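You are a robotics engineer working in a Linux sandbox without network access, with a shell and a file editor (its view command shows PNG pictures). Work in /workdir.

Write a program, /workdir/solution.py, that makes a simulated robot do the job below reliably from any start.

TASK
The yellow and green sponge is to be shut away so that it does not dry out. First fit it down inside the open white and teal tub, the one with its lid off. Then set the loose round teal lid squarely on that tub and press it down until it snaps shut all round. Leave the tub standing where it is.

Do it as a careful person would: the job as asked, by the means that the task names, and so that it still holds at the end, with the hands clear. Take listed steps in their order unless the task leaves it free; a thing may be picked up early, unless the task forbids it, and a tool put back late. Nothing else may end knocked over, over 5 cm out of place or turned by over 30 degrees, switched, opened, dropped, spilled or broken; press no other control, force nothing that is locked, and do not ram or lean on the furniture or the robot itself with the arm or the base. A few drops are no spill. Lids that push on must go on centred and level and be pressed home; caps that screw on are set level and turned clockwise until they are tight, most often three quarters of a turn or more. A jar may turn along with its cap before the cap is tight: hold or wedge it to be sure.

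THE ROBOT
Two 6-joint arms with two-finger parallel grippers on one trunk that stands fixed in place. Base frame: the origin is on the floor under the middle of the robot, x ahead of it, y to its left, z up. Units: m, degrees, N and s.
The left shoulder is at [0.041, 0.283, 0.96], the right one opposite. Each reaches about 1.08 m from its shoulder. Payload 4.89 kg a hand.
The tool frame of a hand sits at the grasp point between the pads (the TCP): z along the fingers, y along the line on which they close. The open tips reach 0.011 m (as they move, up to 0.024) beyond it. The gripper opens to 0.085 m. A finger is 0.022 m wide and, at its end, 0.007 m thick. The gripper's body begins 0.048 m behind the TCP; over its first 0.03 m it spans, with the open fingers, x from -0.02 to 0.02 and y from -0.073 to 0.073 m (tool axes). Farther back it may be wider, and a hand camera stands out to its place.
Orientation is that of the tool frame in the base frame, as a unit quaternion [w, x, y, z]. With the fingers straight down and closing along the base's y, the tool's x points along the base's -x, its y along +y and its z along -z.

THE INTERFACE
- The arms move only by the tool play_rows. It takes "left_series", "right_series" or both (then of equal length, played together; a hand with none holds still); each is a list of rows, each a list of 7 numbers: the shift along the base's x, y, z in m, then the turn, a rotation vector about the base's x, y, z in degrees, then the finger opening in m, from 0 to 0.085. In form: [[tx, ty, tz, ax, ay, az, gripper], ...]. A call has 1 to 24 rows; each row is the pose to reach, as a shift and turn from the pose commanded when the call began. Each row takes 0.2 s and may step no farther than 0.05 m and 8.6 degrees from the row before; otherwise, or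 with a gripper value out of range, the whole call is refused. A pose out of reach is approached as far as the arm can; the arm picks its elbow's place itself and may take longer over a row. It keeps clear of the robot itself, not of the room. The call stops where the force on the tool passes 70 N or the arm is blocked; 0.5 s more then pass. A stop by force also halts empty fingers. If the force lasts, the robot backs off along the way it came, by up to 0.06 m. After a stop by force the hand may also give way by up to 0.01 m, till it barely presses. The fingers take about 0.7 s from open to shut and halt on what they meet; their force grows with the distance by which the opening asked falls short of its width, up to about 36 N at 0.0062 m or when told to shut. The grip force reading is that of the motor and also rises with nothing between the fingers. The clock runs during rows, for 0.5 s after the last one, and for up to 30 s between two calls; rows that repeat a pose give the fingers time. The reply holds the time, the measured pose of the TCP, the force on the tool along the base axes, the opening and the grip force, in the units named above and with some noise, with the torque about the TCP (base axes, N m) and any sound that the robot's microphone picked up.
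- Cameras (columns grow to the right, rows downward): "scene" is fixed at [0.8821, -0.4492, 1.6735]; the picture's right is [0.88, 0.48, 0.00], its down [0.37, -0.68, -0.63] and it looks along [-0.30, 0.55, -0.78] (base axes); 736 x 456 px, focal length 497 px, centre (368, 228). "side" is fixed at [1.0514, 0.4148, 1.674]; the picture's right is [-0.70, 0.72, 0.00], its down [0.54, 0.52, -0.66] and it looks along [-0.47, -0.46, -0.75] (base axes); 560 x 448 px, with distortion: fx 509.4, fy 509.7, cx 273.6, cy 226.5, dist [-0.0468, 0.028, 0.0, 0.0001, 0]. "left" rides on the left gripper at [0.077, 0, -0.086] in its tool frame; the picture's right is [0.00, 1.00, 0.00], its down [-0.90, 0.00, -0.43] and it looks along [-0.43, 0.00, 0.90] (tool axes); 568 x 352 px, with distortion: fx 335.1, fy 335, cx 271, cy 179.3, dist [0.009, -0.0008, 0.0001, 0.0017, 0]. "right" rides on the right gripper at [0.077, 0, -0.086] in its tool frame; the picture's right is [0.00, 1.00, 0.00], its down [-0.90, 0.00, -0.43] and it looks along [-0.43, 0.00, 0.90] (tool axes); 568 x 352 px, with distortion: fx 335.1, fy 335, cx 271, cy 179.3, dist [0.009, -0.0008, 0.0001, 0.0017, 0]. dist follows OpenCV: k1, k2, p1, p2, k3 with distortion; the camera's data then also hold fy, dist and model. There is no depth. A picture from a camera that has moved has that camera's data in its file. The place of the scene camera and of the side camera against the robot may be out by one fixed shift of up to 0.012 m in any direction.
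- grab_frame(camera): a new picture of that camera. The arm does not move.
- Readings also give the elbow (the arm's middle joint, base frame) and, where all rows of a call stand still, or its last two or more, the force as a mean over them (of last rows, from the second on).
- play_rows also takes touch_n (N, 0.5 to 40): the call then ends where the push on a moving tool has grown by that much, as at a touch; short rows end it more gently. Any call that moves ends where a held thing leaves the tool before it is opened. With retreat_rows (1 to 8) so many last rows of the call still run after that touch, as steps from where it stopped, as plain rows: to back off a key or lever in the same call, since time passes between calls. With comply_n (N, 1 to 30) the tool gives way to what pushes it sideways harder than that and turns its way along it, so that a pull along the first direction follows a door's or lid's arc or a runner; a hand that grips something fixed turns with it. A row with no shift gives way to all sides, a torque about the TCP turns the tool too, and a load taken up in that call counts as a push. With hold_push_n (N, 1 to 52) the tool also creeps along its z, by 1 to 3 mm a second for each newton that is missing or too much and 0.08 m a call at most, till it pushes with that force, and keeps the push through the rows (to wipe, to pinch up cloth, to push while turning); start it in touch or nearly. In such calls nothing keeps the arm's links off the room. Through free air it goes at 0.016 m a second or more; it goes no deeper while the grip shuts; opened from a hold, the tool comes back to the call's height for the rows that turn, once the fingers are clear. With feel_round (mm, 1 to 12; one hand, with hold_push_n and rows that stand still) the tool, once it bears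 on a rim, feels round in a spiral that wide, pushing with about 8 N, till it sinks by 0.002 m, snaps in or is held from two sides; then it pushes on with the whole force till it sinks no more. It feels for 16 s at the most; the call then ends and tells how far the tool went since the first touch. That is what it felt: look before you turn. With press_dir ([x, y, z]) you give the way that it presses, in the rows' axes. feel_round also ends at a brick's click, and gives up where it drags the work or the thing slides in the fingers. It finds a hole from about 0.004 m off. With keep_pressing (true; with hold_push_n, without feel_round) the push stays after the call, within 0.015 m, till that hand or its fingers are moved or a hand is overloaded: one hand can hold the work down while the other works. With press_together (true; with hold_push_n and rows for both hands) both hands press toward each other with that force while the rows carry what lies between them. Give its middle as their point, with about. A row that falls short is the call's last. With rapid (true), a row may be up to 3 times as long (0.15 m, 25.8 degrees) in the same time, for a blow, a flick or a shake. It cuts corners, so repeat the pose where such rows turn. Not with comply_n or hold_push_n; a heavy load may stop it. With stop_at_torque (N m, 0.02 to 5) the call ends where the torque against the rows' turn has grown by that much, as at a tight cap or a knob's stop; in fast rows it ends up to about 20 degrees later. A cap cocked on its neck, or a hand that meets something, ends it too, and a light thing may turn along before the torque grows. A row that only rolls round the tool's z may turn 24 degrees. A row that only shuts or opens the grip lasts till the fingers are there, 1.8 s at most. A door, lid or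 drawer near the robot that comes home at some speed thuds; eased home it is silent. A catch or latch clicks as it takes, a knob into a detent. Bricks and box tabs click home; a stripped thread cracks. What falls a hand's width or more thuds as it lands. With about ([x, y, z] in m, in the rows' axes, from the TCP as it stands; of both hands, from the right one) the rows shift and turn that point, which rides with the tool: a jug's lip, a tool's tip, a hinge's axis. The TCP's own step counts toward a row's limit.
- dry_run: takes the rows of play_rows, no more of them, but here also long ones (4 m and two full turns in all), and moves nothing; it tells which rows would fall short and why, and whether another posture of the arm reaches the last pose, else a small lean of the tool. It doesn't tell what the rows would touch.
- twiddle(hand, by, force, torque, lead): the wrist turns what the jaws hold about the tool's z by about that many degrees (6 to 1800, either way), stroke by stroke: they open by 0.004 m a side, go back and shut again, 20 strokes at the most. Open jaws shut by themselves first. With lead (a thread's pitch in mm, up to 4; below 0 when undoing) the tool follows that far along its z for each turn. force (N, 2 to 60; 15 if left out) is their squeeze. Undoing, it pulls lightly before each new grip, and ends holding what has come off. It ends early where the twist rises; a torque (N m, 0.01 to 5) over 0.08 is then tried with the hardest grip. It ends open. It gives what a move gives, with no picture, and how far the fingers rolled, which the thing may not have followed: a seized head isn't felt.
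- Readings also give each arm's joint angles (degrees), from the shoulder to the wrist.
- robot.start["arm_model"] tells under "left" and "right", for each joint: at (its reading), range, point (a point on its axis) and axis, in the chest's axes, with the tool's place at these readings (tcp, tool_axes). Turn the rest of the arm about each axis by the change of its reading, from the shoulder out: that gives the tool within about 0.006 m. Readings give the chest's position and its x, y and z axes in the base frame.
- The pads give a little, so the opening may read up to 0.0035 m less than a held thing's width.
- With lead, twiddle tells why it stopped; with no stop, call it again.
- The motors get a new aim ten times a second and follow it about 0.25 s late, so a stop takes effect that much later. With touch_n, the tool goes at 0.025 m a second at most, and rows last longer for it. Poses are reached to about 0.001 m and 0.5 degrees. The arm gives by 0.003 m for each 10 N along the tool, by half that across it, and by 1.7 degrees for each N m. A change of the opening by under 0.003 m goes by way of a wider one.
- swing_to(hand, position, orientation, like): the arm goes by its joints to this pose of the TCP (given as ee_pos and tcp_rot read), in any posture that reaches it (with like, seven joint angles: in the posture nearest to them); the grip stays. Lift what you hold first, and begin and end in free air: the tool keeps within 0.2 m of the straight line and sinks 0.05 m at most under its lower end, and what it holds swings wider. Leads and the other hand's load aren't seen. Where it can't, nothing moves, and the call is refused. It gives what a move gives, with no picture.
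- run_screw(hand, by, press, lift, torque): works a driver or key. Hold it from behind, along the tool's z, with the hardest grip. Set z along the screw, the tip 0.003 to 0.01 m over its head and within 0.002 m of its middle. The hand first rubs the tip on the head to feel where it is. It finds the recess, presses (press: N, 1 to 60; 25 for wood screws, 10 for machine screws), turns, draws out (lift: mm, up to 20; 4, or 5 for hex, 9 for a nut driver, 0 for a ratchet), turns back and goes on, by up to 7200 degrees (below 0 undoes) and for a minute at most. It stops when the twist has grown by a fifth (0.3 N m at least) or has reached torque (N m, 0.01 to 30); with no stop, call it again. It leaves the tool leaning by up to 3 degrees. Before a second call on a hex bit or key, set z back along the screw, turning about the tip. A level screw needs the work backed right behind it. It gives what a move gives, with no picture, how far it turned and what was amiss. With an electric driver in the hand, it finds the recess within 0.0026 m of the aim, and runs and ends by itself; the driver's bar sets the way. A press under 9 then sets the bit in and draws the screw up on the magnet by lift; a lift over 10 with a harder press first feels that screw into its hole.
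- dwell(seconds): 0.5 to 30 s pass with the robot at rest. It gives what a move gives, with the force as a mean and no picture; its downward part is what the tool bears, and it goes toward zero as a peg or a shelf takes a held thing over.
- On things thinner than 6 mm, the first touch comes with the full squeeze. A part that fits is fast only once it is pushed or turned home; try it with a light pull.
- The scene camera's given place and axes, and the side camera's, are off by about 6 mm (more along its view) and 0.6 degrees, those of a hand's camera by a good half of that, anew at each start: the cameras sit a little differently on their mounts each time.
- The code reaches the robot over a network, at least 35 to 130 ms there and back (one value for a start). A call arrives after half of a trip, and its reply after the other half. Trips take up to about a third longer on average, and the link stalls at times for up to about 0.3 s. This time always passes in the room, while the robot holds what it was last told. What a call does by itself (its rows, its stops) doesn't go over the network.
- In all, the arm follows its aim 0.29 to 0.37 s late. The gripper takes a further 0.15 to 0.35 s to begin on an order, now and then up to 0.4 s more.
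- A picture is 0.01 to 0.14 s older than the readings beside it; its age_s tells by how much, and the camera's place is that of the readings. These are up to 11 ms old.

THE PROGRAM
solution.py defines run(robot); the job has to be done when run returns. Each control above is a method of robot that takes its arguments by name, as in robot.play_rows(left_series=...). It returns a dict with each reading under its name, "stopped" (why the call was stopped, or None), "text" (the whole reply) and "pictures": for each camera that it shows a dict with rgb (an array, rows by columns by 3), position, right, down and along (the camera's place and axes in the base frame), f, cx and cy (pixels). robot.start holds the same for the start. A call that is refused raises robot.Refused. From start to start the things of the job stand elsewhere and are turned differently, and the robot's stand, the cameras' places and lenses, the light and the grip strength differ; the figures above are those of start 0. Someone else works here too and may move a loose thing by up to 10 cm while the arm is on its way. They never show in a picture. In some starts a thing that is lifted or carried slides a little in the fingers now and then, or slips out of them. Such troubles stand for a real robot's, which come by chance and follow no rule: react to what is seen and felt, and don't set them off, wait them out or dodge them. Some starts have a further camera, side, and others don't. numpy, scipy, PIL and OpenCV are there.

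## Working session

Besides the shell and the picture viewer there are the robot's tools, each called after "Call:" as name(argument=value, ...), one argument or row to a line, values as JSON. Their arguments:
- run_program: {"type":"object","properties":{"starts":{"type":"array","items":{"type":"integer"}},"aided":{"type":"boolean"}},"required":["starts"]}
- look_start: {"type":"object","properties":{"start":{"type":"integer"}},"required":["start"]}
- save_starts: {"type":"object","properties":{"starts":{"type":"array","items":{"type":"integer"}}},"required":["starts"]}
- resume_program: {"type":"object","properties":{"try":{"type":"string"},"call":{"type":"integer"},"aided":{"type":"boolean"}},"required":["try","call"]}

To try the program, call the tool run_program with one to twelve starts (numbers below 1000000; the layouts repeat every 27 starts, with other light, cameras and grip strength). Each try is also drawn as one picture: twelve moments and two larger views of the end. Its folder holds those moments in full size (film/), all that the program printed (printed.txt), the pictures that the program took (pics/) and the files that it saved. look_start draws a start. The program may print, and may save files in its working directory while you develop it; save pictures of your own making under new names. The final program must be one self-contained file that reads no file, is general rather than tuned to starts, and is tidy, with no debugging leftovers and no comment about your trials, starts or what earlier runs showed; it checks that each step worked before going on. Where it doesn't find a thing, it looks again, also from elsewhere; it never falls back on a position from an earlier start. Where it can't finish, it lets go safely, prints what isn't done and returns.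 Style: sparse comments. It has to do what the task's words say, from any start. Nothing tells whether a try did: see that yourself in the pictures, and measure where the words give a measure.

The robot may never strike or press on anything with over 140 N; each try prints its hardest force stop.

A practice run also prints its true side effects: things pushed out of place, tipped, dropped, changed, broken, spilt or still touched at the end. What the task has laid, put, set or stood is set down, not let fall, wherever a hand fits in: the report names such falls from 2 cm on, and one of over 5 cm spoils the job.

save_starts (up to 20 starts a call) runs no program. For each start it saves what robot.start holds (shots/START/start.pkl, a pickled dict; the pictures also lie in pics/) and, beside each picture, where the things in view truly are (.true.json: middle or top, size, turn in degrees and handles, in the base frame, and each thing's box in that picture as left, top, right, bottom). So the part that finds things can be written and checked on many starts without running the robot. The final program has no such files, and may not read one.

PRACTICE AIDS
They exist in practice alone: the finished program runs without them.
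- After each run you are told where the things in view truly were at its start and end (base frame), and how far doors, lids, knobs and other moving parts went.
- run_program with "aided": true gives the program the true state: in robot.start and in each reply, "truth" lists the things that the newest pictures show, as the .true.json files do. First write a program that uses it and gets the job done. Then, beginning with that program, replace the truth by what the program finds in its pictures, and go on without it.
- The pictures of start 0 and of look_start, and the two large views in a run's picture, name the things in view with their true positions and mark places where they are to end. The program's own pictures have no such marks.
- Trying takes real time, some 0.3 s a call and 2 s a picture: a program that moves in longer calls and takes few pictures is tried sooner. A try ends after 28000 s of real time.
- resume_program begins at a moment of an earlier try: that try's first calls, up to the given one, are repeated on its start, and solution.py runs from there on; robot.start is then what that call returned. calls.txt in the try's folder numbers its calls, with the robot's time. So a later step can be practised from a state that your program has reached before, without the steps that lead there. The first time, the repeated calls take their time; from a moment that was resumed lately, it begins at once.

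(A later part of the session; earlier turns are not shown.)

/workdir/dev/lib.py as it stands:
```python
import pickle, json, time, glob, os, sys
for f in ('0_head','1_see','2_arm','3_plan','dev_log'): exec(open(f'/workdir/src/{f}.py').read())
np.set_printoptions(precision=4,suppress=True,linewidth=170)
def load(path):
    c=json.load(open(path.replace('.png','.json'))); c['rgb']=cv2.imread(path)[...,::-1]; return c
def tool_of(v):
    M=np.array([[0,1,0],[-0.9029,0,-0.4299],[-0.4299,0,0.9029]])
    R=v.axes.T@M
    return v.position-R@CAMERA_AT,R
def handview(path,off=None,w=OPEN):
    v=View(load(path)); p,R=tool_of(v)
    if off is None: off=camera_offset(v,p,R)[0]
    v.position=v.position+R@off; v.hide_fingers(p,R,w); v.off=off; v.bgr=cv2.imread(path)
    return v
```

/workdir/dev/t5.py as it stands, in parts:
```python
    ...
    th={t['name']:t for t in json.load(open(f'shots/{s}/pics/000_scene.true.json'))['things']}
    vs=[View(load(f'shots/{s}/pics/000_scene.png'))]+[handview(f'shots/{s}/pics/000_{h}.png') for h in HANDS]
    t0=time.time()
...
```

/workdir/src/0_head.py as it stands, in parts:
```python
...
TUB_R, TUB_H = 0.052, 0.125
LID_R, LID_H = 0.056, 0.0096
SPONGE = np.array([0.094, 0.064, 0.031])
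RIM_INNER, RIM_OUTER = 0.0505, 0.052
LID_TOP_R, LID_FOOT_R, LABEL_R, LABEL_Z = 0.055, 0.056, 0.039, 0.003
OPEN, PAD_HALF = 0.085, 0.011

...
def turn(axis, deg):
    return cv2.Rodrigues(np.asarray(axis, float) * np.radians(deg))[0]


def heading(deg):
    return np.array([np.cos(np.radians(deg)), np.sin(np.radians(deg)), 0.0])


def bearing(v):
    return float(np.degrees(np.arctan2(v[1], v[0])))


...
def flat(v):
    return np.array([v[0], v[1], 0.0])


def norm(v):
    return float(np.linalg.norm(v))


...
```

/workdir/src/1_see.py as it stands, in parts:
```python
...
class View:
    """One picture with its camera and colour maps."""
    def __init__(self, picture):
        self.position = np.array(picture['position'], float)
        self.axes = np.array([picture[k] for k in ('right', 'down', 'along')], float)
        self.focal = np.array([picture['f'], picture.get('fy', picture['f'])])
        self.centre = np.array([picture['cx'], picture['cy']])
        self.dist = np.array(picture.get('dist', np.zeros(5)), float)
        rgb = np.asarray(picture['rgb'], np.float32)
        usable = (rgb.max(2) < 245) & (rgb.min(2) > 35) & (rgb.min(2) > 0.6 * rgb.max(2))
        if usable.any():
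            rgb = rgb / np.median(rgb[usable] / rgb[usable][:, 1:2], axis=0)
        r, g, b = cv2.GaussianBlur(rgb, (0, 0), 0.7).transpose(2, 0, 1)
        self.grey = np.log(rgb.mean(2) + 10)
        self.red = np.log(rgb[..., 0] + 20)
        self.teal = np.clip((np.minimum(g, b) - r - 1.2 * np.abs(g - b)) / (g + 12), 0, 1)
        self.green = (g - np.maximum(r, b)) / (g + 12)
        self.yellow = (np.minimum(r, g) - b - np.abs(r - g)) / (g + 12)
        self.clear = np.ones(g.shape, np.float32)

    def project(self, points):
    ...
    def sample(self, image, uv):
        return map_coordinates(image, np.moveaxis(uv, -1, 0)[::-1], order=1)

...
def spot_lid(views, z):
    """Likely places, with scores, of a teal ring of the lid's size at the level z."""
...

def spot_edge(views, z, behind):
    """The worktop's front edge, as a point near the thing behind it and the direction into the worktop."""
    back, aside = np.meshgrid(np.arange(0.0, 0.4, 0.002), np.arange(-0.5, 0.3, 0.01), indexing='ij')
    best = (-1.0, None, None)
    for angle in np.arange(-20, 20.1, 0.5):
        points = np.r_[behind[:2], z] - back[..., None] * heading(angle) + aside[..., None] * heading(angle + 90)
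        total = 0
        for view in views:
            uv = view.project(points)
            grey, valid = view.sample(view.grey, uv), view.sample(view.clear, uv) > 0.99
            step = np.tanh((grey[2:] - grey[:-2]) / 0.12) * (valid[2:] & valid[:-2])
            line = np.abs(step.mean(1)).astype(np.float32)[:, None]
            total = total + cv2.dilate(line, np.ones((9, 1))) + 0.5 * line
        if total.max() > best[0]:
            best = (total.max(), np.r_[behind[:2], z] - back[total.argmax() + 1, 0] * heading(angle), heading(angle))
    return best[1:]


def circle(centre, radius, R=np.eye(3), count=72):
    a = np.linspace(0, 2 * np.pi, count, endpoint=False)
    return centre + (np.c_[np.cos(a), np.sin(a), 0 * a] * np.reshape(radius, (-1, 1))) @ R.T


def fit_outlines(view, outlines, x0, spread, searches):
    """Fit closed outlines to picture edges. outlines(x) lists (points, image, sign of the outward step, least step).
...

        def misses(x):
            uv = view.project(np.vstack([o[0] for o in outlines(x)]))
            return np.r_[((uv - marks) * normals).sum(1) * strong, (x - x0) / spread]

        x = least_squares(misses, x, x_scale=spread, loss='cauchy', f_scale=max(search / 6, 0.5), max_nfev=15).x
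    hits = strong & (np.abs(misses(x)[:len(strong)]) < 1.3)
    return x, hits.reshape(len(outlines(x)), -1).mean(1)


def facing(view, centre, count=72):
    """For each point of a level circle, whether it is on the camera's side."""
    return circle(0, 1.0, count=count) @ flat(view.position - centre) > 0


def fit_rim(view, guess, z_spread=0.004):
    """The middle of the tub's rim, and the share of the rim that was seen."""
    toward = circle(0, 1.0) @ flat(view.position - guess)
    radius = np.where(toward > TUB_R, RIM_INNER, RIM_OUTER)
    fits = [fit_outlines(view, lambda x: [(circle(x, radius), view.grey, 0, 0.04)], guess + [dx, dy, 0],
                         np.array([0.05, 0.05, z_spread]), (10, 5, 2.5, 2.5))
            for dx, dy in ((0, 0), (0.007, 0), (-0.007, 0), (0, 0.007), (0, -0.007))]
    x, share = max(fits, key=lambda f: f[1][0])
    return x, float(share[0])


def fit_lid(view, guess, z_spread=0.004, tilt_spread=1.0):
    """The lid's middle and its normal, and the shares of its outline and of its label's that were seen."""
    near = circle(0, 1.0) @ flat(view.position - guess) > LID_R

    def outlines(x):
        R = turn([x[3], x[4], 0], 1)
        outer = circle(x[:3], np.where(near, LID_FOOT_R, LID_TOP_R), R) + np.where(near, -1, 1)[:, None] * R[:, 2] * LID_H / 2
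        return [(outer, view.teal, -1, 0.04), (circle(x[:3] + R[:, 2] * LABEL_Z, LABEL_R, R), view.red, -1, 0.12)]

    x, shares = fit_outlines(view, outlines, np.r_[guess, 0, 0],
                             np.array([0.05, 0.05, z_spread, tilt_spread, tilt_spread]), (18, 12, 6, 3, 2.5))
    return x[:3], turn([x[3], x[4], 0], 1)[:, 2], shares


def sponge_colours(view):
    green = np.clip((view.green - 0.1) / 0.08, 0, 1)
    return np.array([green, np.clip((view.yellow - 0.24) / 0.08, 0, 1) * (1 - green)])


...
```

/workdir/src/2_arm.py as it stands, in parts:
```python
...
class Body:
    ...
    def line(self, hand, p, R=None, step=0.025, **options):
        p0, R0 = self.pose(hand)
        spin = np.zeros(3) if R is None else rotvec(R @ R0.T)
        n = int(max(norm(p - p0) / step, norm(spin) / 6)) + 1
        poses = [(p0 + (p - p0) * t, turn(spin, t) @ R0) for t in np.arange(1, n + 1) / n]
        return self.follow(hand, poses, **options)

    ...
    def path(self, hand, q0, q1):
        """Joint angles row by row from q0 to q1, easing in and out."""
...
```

View /workdir/pics/m1.png

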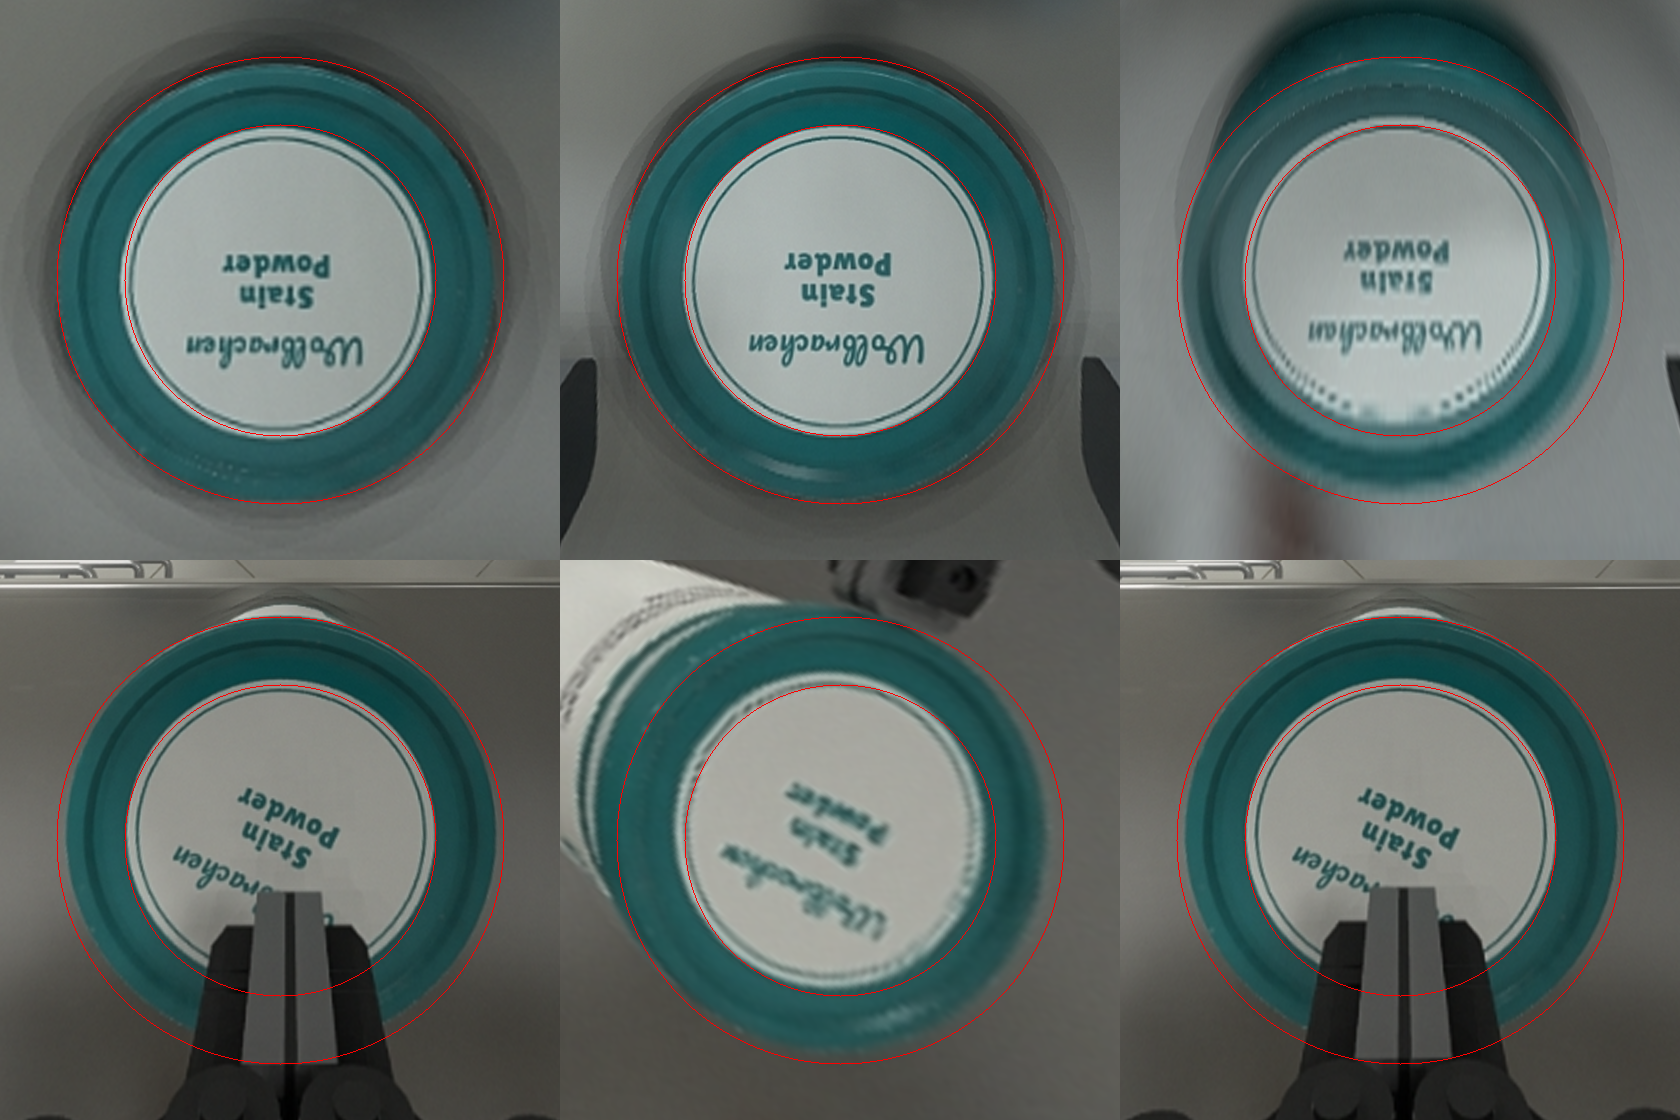

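```bash
cd /workdir && python3 - <<'E'
import re
s=open('src/1_see.py').read()
s=s.replace("        self.red = np.log(rgb[..., 0] + 20)\n","        self.red = np.log(rgb[..., 0] + 20)\n")
a=s.index('def facing(');b=s.index('def fit_rim(')
s=s[:a]+s[b:]
a=s.index('def fit_lid(');b=s.index('def sponge_colours(')
s=s[:a]+'''def fit_lid(view, guess, z_spread=0.004, tilt_spread=1.0):
    """The lid's middle and its normal, and the shares of its outline and of its label's that were seen."""
    near = (circle(0, 1.0) @ flat(view.position - guess) > LID_R)[:, None]
    size = int(0.0025 * view.focal[0] / norm(guess - view.position)) // 2 * 2 + 3
    label = cv2.morphologyEx(view.red, cv2.MORPH_CLOSE, cv2.getStructuringElement(cv2.MORPH_ELLIPSE, (size, size)))

    def outlines(x):
        R = turn([x[3], x[4], 0], 1)
        outer = circle(x[:3], LID_R, R) + R[:, 2] * np.where(near, -LID_H / 2, LID_H / 2 - 0.0015)
        return [(outer, view.teal, -1, 0.04), (circle(x[:3] + R[:, 2] * LID_H / 2, LABEL_R, R), label, -1, 0.12)]

    x, shares = fit_outlines(view, outlines, np.r_[guess, 0, 0],
                             np.array([0.05, 0.05, z_spread, tilt_spread, tilt_spread]), (18, 12, 6, 3, 2.5))
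    return x[:3], turn([x[3], x[4], 0], 1)[:, 2], shares


'''+s[b:]
open('src/1_see.py','w').write(s)
s=open('src/0_head.py').read()
s=s.replace("LID_R, LID_H = 0.056, 0.0096","LID_R, LID_H, LABEL_R = 0.055, 0.0096, 0.039").replace("LID_TOP_R, LID_FOOT_R, LABEL_R, LABEL_Z = 0.055, 0.056, 0.039, 0.003\n","")
open('src/0_head.py','w').write(s)
E
cat > dev/t7.py <<'E'
exec(open('dev/lib.py').read())
P='runs/003_start0/pics/'; Q='runs/007_start0/pics/'
offR=handview(P+'029_right.png').off; offL=handview(P+'003_left.png').off
for f,off,c,w in [(P+'003_left',offL,[0.8195,0.2,0.8628],OPEN),(P+'006_left',offL,[0.8195,0.2,0.8628],OPEN),(P+'008_left',offL,[0.8195,0.2,0.8628],OPEN),(P+'029_right',offR,[0.8195,0.2,0.8628],OPEN),
  (Q+'061_right',offR,[0.722,0.009,1.01],OPEN),(Q+'068_right',offR,[0.721,0.009,0.986],OPEN),(Q+'086_right',offR,[0.736,0.004,0.9836],OPEN),(Q+'090_right',offR,[0.736,0.0035,0.9836],0),(Q+'108_right',offR,[0.737,0.004,0.982],0)]:
    v=handview(f+'.png',off,w)
    for zs,ts in ((0.002,1),(0.003,8),(0.05,10)):
        x,n,sh=fit_lid(v,np.array(c)+[0.005,-0.004,0],zs,ts); print(f[-9:],(x-c)*1000,np.degrees(n[:2]).round(1),sh)
E
python3 dev/t7.py
```

```text
/003_left [ 0.9136 -1.0835 -0.4893] [-0.6  0.1] [1. 1.]
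/003_left [ 0.9256 -1.0839 -0.574 ] [-0.7  0.1] [1. 1.]
/003_left [ 0.9301 -1.0838 -0.5963] [-0.8  0.1] [1. 1.]
/006_left [ 1.2239 -0.684  -1.2672] [-1.7  0.1] [0.9722 0.9583]
/006_left [ 1.2314 -0.6814 -1.2884] [-1.7  0.1] [0.9722 0.9583]
/006_left [ 1.2325 -0.6815 -1.2917] [-1.7  0.1] [0.9722 0.9583]
/008_left [ 1.7872 -0.8731 -1.327 ] [-1.1  0.2] [0.75   0.7639]
/008_left [ 1.7927 -0.8909 -1.3377] [-1.1  0.1] [0.7361 0.7778]
/008_left [ 1.7807 -0.8758 -1.3264] [-1.1  0.2] [0.7361 0.7639]
029_right [-2.1647  0.1411 -0.8859] [-0.3 -1.2] [0.6389 0.9722]
029_right [-2.0286  0.3267 -1.1623] [-0.5 -1.3] [0.6389 0.9722]
029_right [-1.5774  1.1164 -2.306 ] [-0.7 -1.5] [0.6806 0.9861]
061_right [-1.5863 -0.7833 -2.5534] [ 3.1 -2.2] [0.6389 0.9722]
061_right [-1.5888 -0.8017 -2.5385] [ 3.2 -2.2] [0.6389 0.9722]
061_right [-1.5311 -0.7035 -2.6264] [ 3.2 -2.3] [0.6389 0.9722]
068_right [-1.6541 -0.621  -2.3109] [-6.   0.9] [0.7222 1.    ]
068_right [-1.6906 -0.6817 -2.2512] [-6.  1.] [0.7222 1.    ]
068_right [-1.612  -0.5311 -2.4006] [-6.1  0.9] [0.7222 1.    ]
086_right [-2.0464 -2.2679 -0.8359] [-1.9 -0. ] [0.7083 1.    ]
086_right [-1.9867 -2.1781 -0.9279] [-2. -0.] [0.7222 1.    ]
086_right [-1.9114 -2.0575 -1.0484] [-2.  -0.1] [0.7222 1.    ]
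090_right [-0.3005  0.0191 -2.3918] [-3.1 -0.1] [0.5    0.6667]
090_right [-0.2872  0.0113 -2.4065] [-3.1 -0.1] [0.5    0.6667]
090_right [-0.2943  0.0114 -2.4086] [-3.1 -0.2] [0.5    0.6667]
108_right [-0.636   0.1131 -1.6894] [-3.2 -0. ] [0.5139 0.6528]
108_right [-0.6181  0.1157 -1.6915] [-3.3 -0. ] [0.5139 0.6528]
108_right [-0.6182  0.1197 -1.6983] [-3.3  0. ] [0.5139 0.6528]
```

```bash
cd /workdir && cat > dev/t8.py <<'E'
exec(open('dev/lib.py').read())
P='runs/003_start0/pics/'; Q='runs/007_start0/pics/'
offR=handview(P+'029_right.png').off; offL=handview(P+'003_left.png').off
# label alone: pose from the label circle, then radial profile of the outline relative to it
for f,off,c,w in [(P+'003_left',offL,[0.8195,0.2,0.8676],OPEN),(P+'006_left',offL,[0.8195,0.2,0.8676],OPEN),(P+'008_left',offL,[0.8195,0.2,0.8676],OPEN),(P+'029_right',offR,[0.8195,0.2,0.8676],OPEN),
  (Q+'086_right',offR,[0.736,0.004,0.9884],OPEN),(Q+'090_right',offR,[0.736,0.0035,0.9884],0),(Q+'108_right',offR,[0.737,0.004,0.9868],0)]:
    v=handview(f+'.png',off,w); c=np.array(c)
    size = int(0.0025 * v.focal[0] / norm(c - v.position)) // 2 * 2 + 3
    label = cv2.morphologyEx(v.red, cv2.MORPH_CLOSE, cv2.getStructuringElement(cv2.MORPH_ELLIPSE, (size, size)))
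    x,sh=fit_outlines(v,lambda x:[(circle(x,0.039),label,-1,0.12)],c,np.array([.05]*3),(10,5,2.5,2.5))
    x2,sh2=fit_outlines(v,lambda x:[(circle(x[:3],0.039,turn([x[3],x[4],0],1)),label,-1,0.12)],np.r_[x,0,0],np.array([.05]*3+[10,10]),(2.5,2.5))
    a0=bearing(v.position-x); rs=np.arange(0.047,0.085,0.0001); prof=[]
    for a in range(0,181,30):
        r=[]
        for s in (1,-1):
            t=v.sample(v.teal,v.project(x+rs[:,None]*heading(a0+s*a))); ok=v.sample(v.clear,v.project(x+0.055*heading(a0+s*a))[None])[0]>.99
            lv=np.median(t[:50]); i=np.argmax((t<lv/2)&(rs>0.05)); r.append(rs[i]*1000 if ok else np.nan)
        prof.append('%.1f/%.1f'%tuple(r))
    d=v.position-x
    print(f[-9:],(x-c)*1000,sh,x2[3:],'elev %.0f'%np.degrees(np.arctan2(d[2],np.hypot(*d[:2]))),prof)
v=cv2.imread(Q+'107_left.png'); v2=cv2.imread(Q+'085_left.png');v3=cv2.imread(Q+'082_left.png')
cv2.imwrite('pics/m1.png',np.hstack([cv2.resize(k[30:240,200:310],None,fx=5,fy=5,interpolation=cv2.INTER_CUBIC) for k in (v,v2,v3)]))
E
python3 dev/t8.py
```

```text
/003_left [ 0.7457 -1.1138 -0.1264] [1.] [-0.3048 -0.0442] elev 73 ['54.8/54.8', '53.9/54.8', '54.7/54.8', '54.2/54.7', '54.3/54.6', '54.7/54.6', '54.6/54.6']
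/006_left [ 0.7325 -0.7226 -0.8431] [1.] [-0.2098 -0.1521] elev 60 ['55.5/55.5', '54.4/54.5', '54.4/54.5', '54.3/54.5', '54.6/54.6', '55.0/54.9', '55.1/55.1']
/008_left [ 0.0944 -1.0028 -1.1237] [1.] [-0.17   -0.0416] elev 22 ['73.3/73.3', '64.8/65.6', '55.0/54.9', '54.3/54.3', '54.0/54.3', '56.0/55.0', '55.7/55.7']
029_right [-3.8729 -2.2108  2.5287] [0.9722] [ 0.3956 -0.0059] elev 52 ['58.7/58.7', '57.4/58.2', '54.7/55.1', 'nan/54.3', 'nan/54.3', 'nan/54.4', '55.0/55.0']
086_right [-3.1534 -4.0477  0.7609] [1.] [-0.4142 -1.1793] elev 41 ['59.9/59.9', '58.3/59.6', '55.3/55.2', '54.0/53.5', '55.2/53.1', '56.0/53.7', '54.4/54.4']
090_right [-1.0876  0.0291 -1.5726] [0.6667] [0.0906 0.0652] elev 64 ['54.5/54.5', '54.1/54.2', '54.2/54.3', '54.1/54.3', '54.2/nan', 'nan/nan', 'nan/nan']
108_right [-1.3973  0.0665 -0.8547] [0.6528] [0.1163 0.0279] elev 65 ['54.4/54.4', '53.9/54.2', '54.2/54.3', '54.2/54.4', '54.4/nan', 'nan/nan', 'nan/nan']
```

View /workdir/pics/m1.png

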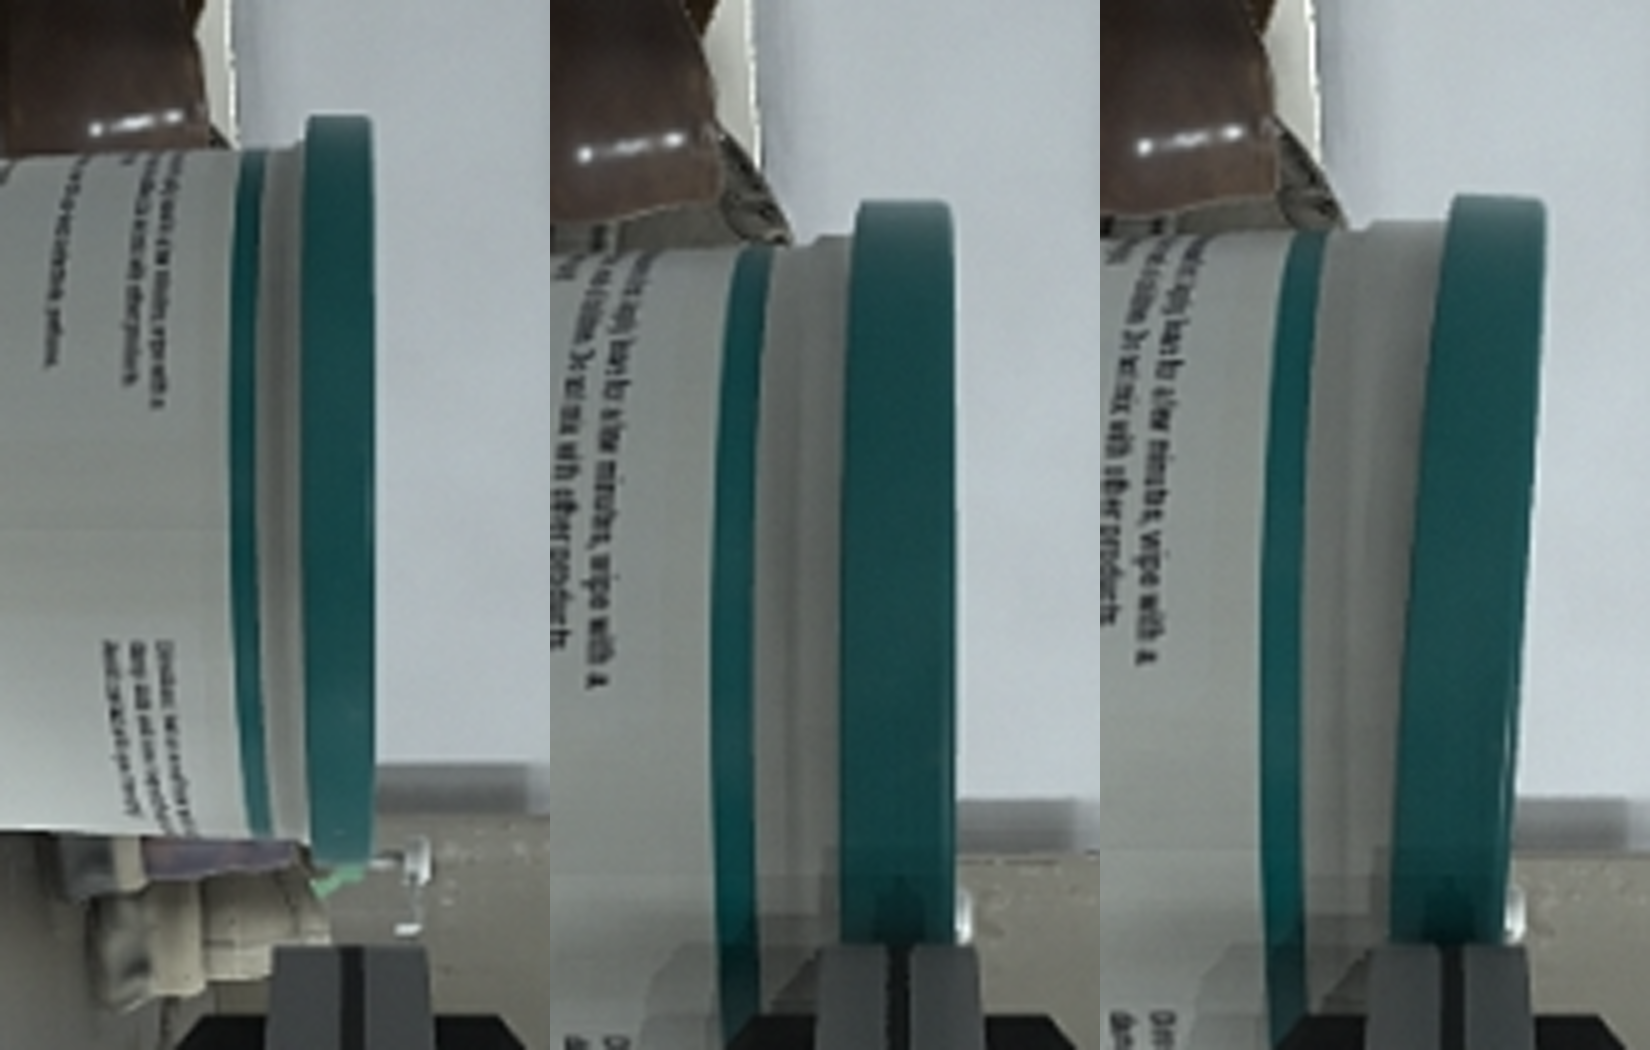

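```bash
cd /workdir && python3 - <<'E'
s=open('src/1_see.py').read()
a=s.index("        def misses(x):");b=s.index("def fit_rim(")
s=s[:a]+'''        def misses(x):
            miss = ((view.project(np.vstack([o[0] for o in outlines(x)])) - marks) * normals).sum(1) * strong
            soft = max(search / 6, 0.5)
            return np.r_[np.sign(miss) * soft * np.sqrt(np.log1p((miss / soft) ** 2)), 4 * (x - x0) / spread]

        x = least_squares(misses, x, x_scale=spread, max_nfev=20).x
    hits = strong & (np.abs(misses(x)[:len(strong)]) < 0.7)
    return x, hits.reshape(len(outlines(x)), -1).mean(1)


'''+s[b:]
s=s.replace("R[:, 2] * np.where(near, -LID_H / 2, LID_H / 2 - 0.0015)","R[:, 2] * np.where(near, -1, 1) * (LID_H / 2 - 0.0005)").replace("R[:, 2] * LID_H / 2, LABEL_R","R[:, 2] * LABEL_Z, LABEL_R")
open('src/1_see.py','w').write(s)
s=open('src/0_head.py').read()
s=s.replace("LID_R, LID_H, LABEL_R = 0.055, 0.0096, 0.039","LID_R, LID_H = 0.0543, 0.0096\nLABEL_R, LABEL_Z = 0.039, 0.0038")
open('src/0_head.py','w').write(s)
E
python3 dev/t7.py; sed -n 1,12p dev/t5.py > dev/t5a.py; python3 dev/t5a.py 2>&1 | tail -14
```

```text
/003_left [ 0.6943 -1.0951  0.703 ] [-0.  0.] [1. 1.]
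/003_left [ 0.6253 -1.0954  0.9616] [0.  0.1] [1. 1.]
/003_left [ 0.4363 -1.0899  1.7084] [0.7 0.1] [1. 1.]
/006_left [ 0.807  -0.7168  0.0432] [-0.2  0. ] [0.8889 1.    ]
/006_left [ 0.8387 -0.7068 -0.078 ] [-0.4  0.1] [0.8889 1.    ]
/006_left [ 0.8415 -0.7065 -0.0869] [-0.4  0.1] [0.8889 1.    ]
/008_left [ 0.2865 -0.9731 -0.2764] [-0.   0.1] [0.8611 1.    ]
/008_left [ 0.3364 -0.9623 -0.2982] [-0.1  0.2] [0.8889 1.    ]
/008_left [ 0.3704 -0.959  -0.3142] [-0.1  0.2] [0.8889 1.    ]
029_right [-2.4337  0.0521  0.2641] [-0.1 -0.1] [0.8056 0.9861]
029_right [-2.391   0.0164  0.2131] [-0.3 -0.5] [0.8056 0.9861]
029_right [-2.8663 -0.7193  1.3534] [-0.1 -0.3] [0.8056 0.9722]
061_right [-2.3307 -1.9045 -0.2825] [ 0.4 -0. ] [0.6111 0.7361]
061_right [-2.397  -2.3675 -0.4162] [ 3.6 -1.2] [0.9167 0.9722]
061_right [-1.9085 -1.5018 -1.2119] [ 3.5 -1.4] [0.9028 0.9722]
068_right [-2.4668 -1.6289 -0.0116] [-0.3  0.1] [0.5694 0.5833]
068_right [-2.3822 -1.9458 -0.1979] [-5.1  1.7] [0.9167 1.    ]
068_right [-2.1608 -1.5416 -0.6542] [-5.3  1.6] [0.9028 1.    ]
086_right [-1.4753 -1.9494 -0.161 ] [-0.1  0.2] [0.9861 1.    ]
086_right [-1.9869 -2.2159 -0.0513] [-1.4  0.6] [0.9444 1.    ]
086_right [-1.8973 -2.0816 -0.1986] [-1.4  0.6] [0.9306 1.    ]
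090_right [-0.9429  0.0476 -0.7821] [-0. -0.] [0.5972 0.6667]
090_right [-0.8444  0.0309 -0.9573] [-0.6 -0.2] [0.6389 0.6667]
090_right [-0.8034  0.0306 -1.1029] [-0.7 -0.2] [0.6389 0.6667]
108_right [-1.225   0.0873 -0.2462] [-0.1 -0. ] [0.6111 0.6528]
108_right [-1.1467  0.0803 -0.3116] [-0.7 -0.1] [0.6111 0.6528]
108_right [-1.1281  0.0842 -0.3694] [-0.8 -0.1] [0.6389 0.6528]
  File "/workdir/dev/t5a.py", line 12
    for s in range(40):
IndentationError: expected an indented block after 'for' statement on line 12
```

```bash
cd /workdir && cat > dev/t9.py <<'E'
exec(open('dev/lib.py').read())
import sys
EDGE=[.68,.695,.73,.725,.675,.675,.755,.69,.69,.665,.74,.73,.615,.615,.75,.635,.64,.62,.635,.675,.68,.7,.675,.685,.665,.615,.66]
def lines(view,z,behind,angle=0):
    back, aside = np.meshgrid(np.arange(0.0, 0.4, 0.002), np.arange(-0.5, 0.3, 0.01), indexing='ij')
    points = np.r_[behind[:2], z] - back[..., None] * heading(angle) + aside[..., None] * heading(angle + 90)
    uv = view.project(points)
    grey, valid = view.sample(view.grey, uv), view.sample(view.clear, uv) > 0.99
    step = np.tanh((grey[2:] - grey[:-2]) / 0.12) * (valid[2:] & valid[:-2])
    return np.abs(step.mean(1)), behind[0]-back[1:-1,0]
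import matplotlib; matplotlib.use('Agg'); import matplotlib.pyplot as plt
fig,ax=plt.subplots(8,5,figsize=(20,16))
for s in range(40):
    vs={'scene':View(load(f'shots/{s}/pics/000_scene.png'))}
    if os.path.exists(f'shots/{s}/pics/000_side.png'): vs['side']=View(load(f'shots/{s}/pics/000_side.png'))
    for h in HANDS: vs[h]=handview(f'shots/{s}/pics/000_{h}.png')
    L=spot_lid(list(vs.values()),0.863)[0][1]
    a=ax.flat[s]
    for k,v in vs.items():
        l,x=lines(v,0.858,L); a.plot(x-EDGE[s%27],l,color=dict(scene='k',side='g',left='r',right='b')[k],lw=0.8)
    a.set_title(str(s),fontsize=8); a.set_ylim(0,1)
plt.tight_layout(); plt.savefig('pics/m1.png',dpi=85)
E
python3 dev/t9.py
```

```text
Traceback (most recent call last):
  File "/workdir/dev/t9.py", line 11, in <module>
    import matplotlib; matplotlib.use('Agg'); import matplotlib.pyplot as plt
    ^^^^^^^^^^^^^^^^^
ModuleNotFoundError: No module named 'matplotlib'
```

```bash
cd /workdir && python3 - <<'E'
s=open('dev/t9.py').read()
s=s.replace("import matplotlib; matplotlib.use('Agg'); import matplotlib.pyplot as plt\nfig,ax=plt.subplots(8,5,figsize=(20,16))","im=np.full((8*150,5*330,3),255,np.uint8)")
s=s.replace("    a=ax.flat[s]\n","    ox,oy=(s%5)*330,(s//5)*150\n    cv2.line(im,(ox+200,oy),(ox+200,oy+8),(255,0,255),2)\n")
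s=s.replace("a.plot(x-EDGE[s%27],l,color=dict(scene='k',side='g',left='r',right='b')[k],lw=0.8)","cv2.polylines(im,[np.c_[ox+200+(x-EDGE[s%27])*700,oy+145-l*135].astype(np.int32)],False,dict(scene=(0,0,0),side=(0,160,0),left=(0,0,255),right=(255,0,0))[k],1,cv2.LINE_AA)")
s=s.replace("a.set_title(str(s),fontsize=8); a.set_ylim(0,1)","cv2.putText(im,str(s),(ox+290,oy+20),0,0.5,(0,0,0))").replace("plt.tight_layout(); plt.savefig('pics/m1.png',dpi=85)","cv2.imwrite('pics/m1.png',im)")
open('dev/t9.py','w').write(s)
E
python3 dev/t9.py
```

```text
(no output)
```

View /workdir/pics/m1.png

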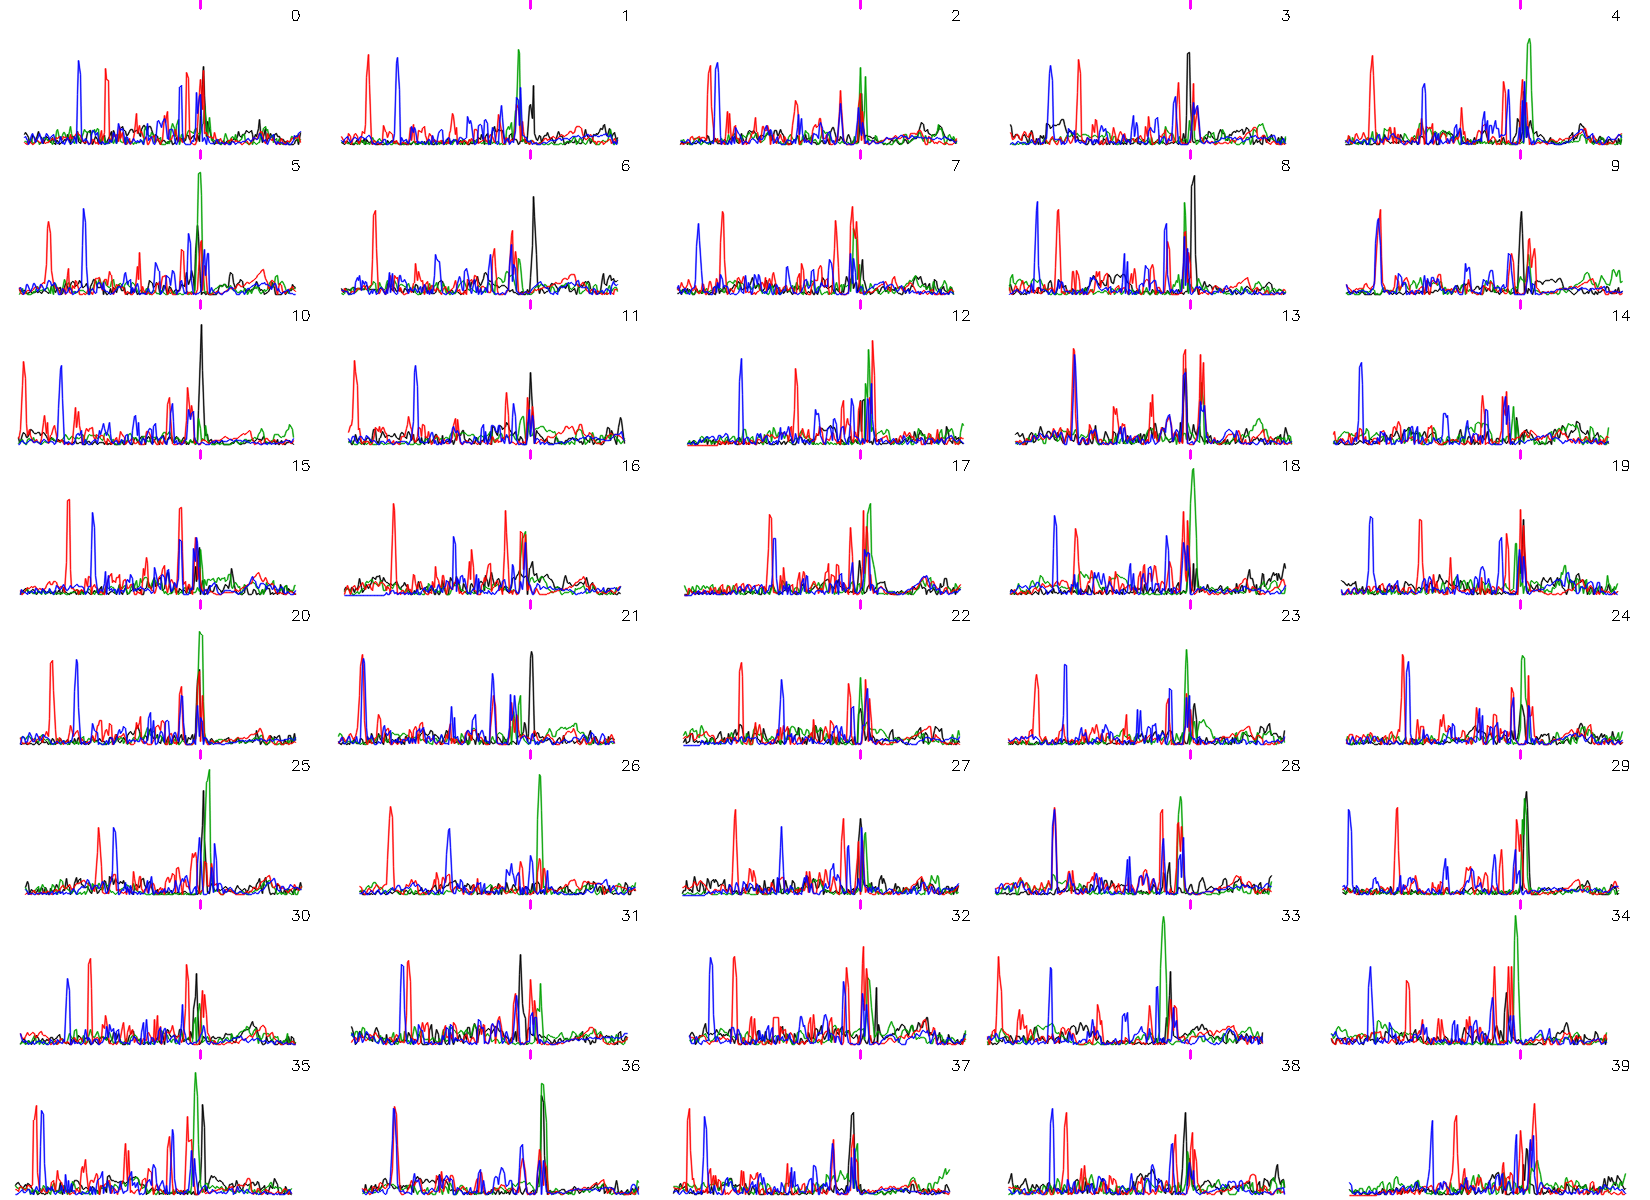

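```bash
cd /workdir && python3 - <<'E'
s=open('src/1_see.py').read()
a=s.index("def spot_edge(");b=s.index("def circle(")
s=s[:a]+'''def spot_edge(views, z, behind):
    """The worktop's front edge, as a point and the direction into the worktop: the first long line before a thing."""
    back, aside = np.meshgrid(np.arange(0.0, 0.4, 0.002), np.arange(-0.5, 0.3, 0.01), indexing='ij')

    def lines(angle):
        points = np.r_[behind[:2], z] - back[..., None] * heading(angle) + aside[..., None] * heading(angle + 90)
        total = 0
        for view in views:
            uv = view.project(points)
            grey, valid = view.sample(view.grey, uv), view.sample(view.clear, uv) > 0.99
            step = np.tanh((grey[2:] - grey[:-2]) / 0.12) * (valid[2:] & valid[:-2])
            line = np.abs(step.mean(1)).astype(np.float32)[:, None] ** 2
            total = total + cv2.dilate(line, np.ones((7, 1))) + 0.5 * line
        return total.ravel()

    angle = max(np.arange(-20, 20.1, 0.5), key=lambda a: lines(a).mean())
    strength = lines(angle)
    first = np.argmax(strength > 0.25 * strength.max())
    at = first + strength[first:first + 8].argmax()
    return np.r_[behind[:2], z] - back[at + 1, 0] * heading(angle), heading(angle)


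'''+s[b:]
open('src/1_see.py','w').write(s)
E
cat > dev/t9.py <<'E'
exec(open('dev/lib.py').read())
EDGE=[.68,.695,.73,.725,.675,.675,.755,.69,.69,.665,.74,.73,.615,.615,.75,.635,.64,.62,.635,.675,.68,.7,.675,.685,.665,.615,.66]
for s in range(40):
    vs={'scene':View(load(f'shots/{s}/pics/000_scene.png'))}
    for h in HANDS: vs[h]=handview(f'shots/{s}/pics/000_{h}.png')
    L=spot_lid(list(vs.values()),0.863)[0][1]
    t0=time.time(); e=spot_edge(list(vs.values()),0.858,L)
    print(s,'%.3f %.1f'%(e[0][0]-EDGE[s%27],bearing(e[1])),end=' | ')
print(time.time()-t0)
E
python3 dev/t9.py; grep -n "touch\|stop" runs/005_start0/printed.txt | cut -c1-260 | sed -n 8,24p; sed -n 1,12p runs/007_start0/calls.txt | cut -c1-200
```

```text
0 0.004 0.0 | 1 0.004 -0.5 | 2 0.000 0.0 | 3 -0.002 0.5 | 4 0.006 0.0 | 5 0.002 0.0 | 6 0.006 0.0 | 7 -0.011 0.0 | 8 0.003 0.0 | 9 0.007 0.0 | 10 0.001 0.0 | 11 0.000 0.0 | 12 0.018 0.0 | 13 0.016 0.0 | 14 -0.019 0.0 | 15 -0.006 0.0 | 16 -0.004 -0.5 | 17 0.005 -0.5 | 18 -0.001 -0.5 | 19 0.006 0.0 | 20 -0.002 0.5 | 21 0.003 0.0 | 22 0.010 -0.5 | 23 0.000 0.0 | 24 0.012 0.0 | 25 0.011 -0.5 | 26 0.007 0.0 | 27 0.003 0.0 | 28 -0.016 0.0 | 29 0.008 -0.5 | 30 0.001 0.0 | 31 -0.007 0.0 | 32 0.009 0.0 | 33 -0.028 0.0 | 34 -0.017 0.0 | 35 0.004 0.0 | 36 0.019 -0.5 | 37 -0.012 0.5 | 38 -0.002 0.5 | 39 0.019 0.0 | 0.7017219066619873
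9:right goal [0.735 0.004 0.973] at [0.733, 0.0053, 0.9742] F [1.9, -0.7, 3.0] T [0.05, 0.05, -0.05] w 0.0368 9.9 stop  J [22.6, 43.9, 0.0, 53.5, 97.7, 90.0, -68.7] []
11:right goal [0.735 0.004 0.963] at [0.7346, 0.004, 0.9637] F [-0.4, 0.0, 4.1] T [0.08, -0.01, -0.01] w 0.0368 9.7 stop  J [22.4, 44.5, 0.0, 54.0, 98.5, 89.8, -68.4] []
13:right goal [0.735 0.004 0.958] at [0.7346, 0.0043, 0.9606] F [-1.5, 0.0, 10.4] T [0.01, 0.13, -0.01] w 0.0368 10.5 stop  J [22.4, 44.6, 0.0, 54.2, 98.8, 89.8, -68.5] []
15:right goal [0.735 0.004 0.953] at [0.7351, 0.0047, 0.9618] F [0.7, -0.1, 2.7] T [0.03, 0.02, 0.02] w 0.0368 10.1 stop stopped in row 2 (right hand): the force on the tool changed by as muc J [22.4, 44.6, 0.0, 54.1, 98.7, 89.7, -68.5] []
17:right goal [0.7351 0.0047 0.9658] at [0.7351, 0.0051, 0.965] F [-0.9, -0.6, 2.9] T [0.04, 0.02, -0.01] w 0.0362 9.6 stop  J [22.4, 44.5, 0.0, 53.7, 98.3, 89.7, -68.5] []
18:right goal None at [0.7343, 0.0045, 0.9643] F [-0.1, -0.1, 0.3] T [0.02, -0.03, -0.01] w 0.065 0.0 stop  J [22.4, 44.3, 0.0, 54.1, 98.6, 89.7, -68.5] []
21:right goal [0.735 0.004 1.033] at [0.7352, 0.0036, 1.0333] F [-0.7, 0.0, -0.1] T [-0.01, 0.03, 0.03] w 0.0642 0.0 stop  J [22.5, 44.1, 0.0, 44.4, 88.1, 90.2, -68.4] []
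22:right goal None at [0.7351, 0.0038, 1.0333] F [-0.2, 0.3, 1.0] T [0.04, -0.05, 0.02] w 0.0 25.0 stop  J [22.5, 44.1, 0.0, 44.3, 88.1, 90.2, -68.4] []
24:right goal [0.735 0.004 0.983] at [0.7363, 0.0043, 0.9818] F [0.6, 0.6, -0.5] T [0.0, 0.02, 0.02] w 0.0 26.0 stop  J [22.5, 44.3, 0.0, 51.7, 96.1, 90.1, -68.4] []
26:right goal [0.735 0.004 0.973] at [0.7339, 0.0045, 0.9743] F [1.0, -0.8, 1.2] T [-0.01, 0.03, 0.03] w 0.0 26.0 stop  J [22.4, 44.1, 0.0, 53.1, 97.3, 89.7, -69.0] []
28:right goal [0.735 0.004 0.968] at [0.7347, 0.0036, 0.9684] F [0.4, -0.7, 2.2] T [-0.05, -0.02, 0.01] w 0.0 25.9 stop  J [22.3, 44.2, 0.0, 53.7, 98.1, 89.7, -68.5] []
30:right goal [0.735 0.004 0.963] at [0.735, 0.0038, 0.9629] F [-0.1, -0.5, 2.8] T [-0.01, 0.0, -0.01] w 0.0 26.2 stop  J [22.5, 44.5, 0.0, 54.1, 98.8, 90.3, -68.3] []
32:right goal [0.735 0.004 0.958] at [0.7359, 0.0034, 0.9583] F [0.1, -1.6, 3.6] T [-0.07, 0.01, 0.02] w 0.0 25.6 stop  J [22.4, 45.0, 0.0, 53.8, 98.4, 89.9, -68.4] []
34:right goal [0.735 0.004 1.083] at [0.734, 0.0042, 1.0815] F [-0.1, -0.6, 0.0] T [-0.02, 0.0, 0.02] w 0.0 25.4 stop  J [22.5, 44.5, 0.0, 36.6, 81.0, 89.9, -68.8] []
36:right goal [ 0.55 -0.3   1.2 ] at [0.5516, -0.3013, 1.1996] F [-0.6, 0.1, 0.4] T [-0.01, -0.01, -0.02] w 0.0852 0.0 stop  J [-1.7, 0.1, 0.0, 81.6, 81.6, 90.2, -1.5] []
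37:left goal [0.819 0.2   1.017] at [0.8167, 0.2004, 1.0174] F [0.1, 0.1, 1.6] T [0.03, -0.01, 0.01] w 0.0402 0.0 stop  J [6.4, 42.1, 0.0, 50.3, 92.5, 90.1, 6.4] []
39:left goal [0.65 0.3  0.93] at [0.6515, 0.3012, 0.9309] F [0.0, 0.5, 0.6] T [-0.04, 0.01, 0.0] w 0.0402 0.1 stop  J [-1.5, 19.8, 0.0, 98.7, 118.5, 89.9, -1.5] []
1 1.5 s play_rows
2 4.6 s play_rows
3 6.1 s play_rows
4 7.2 s play_rows
5 10.1 s play_rows
6 12.1 s play_rows
7 13.6 s play_rows
8 13.7 s grab_frame
9 17.2 s play_rows
10 18.8 s play_rows
11 20.1 s play_rows
12 21.3 s play_rows
```

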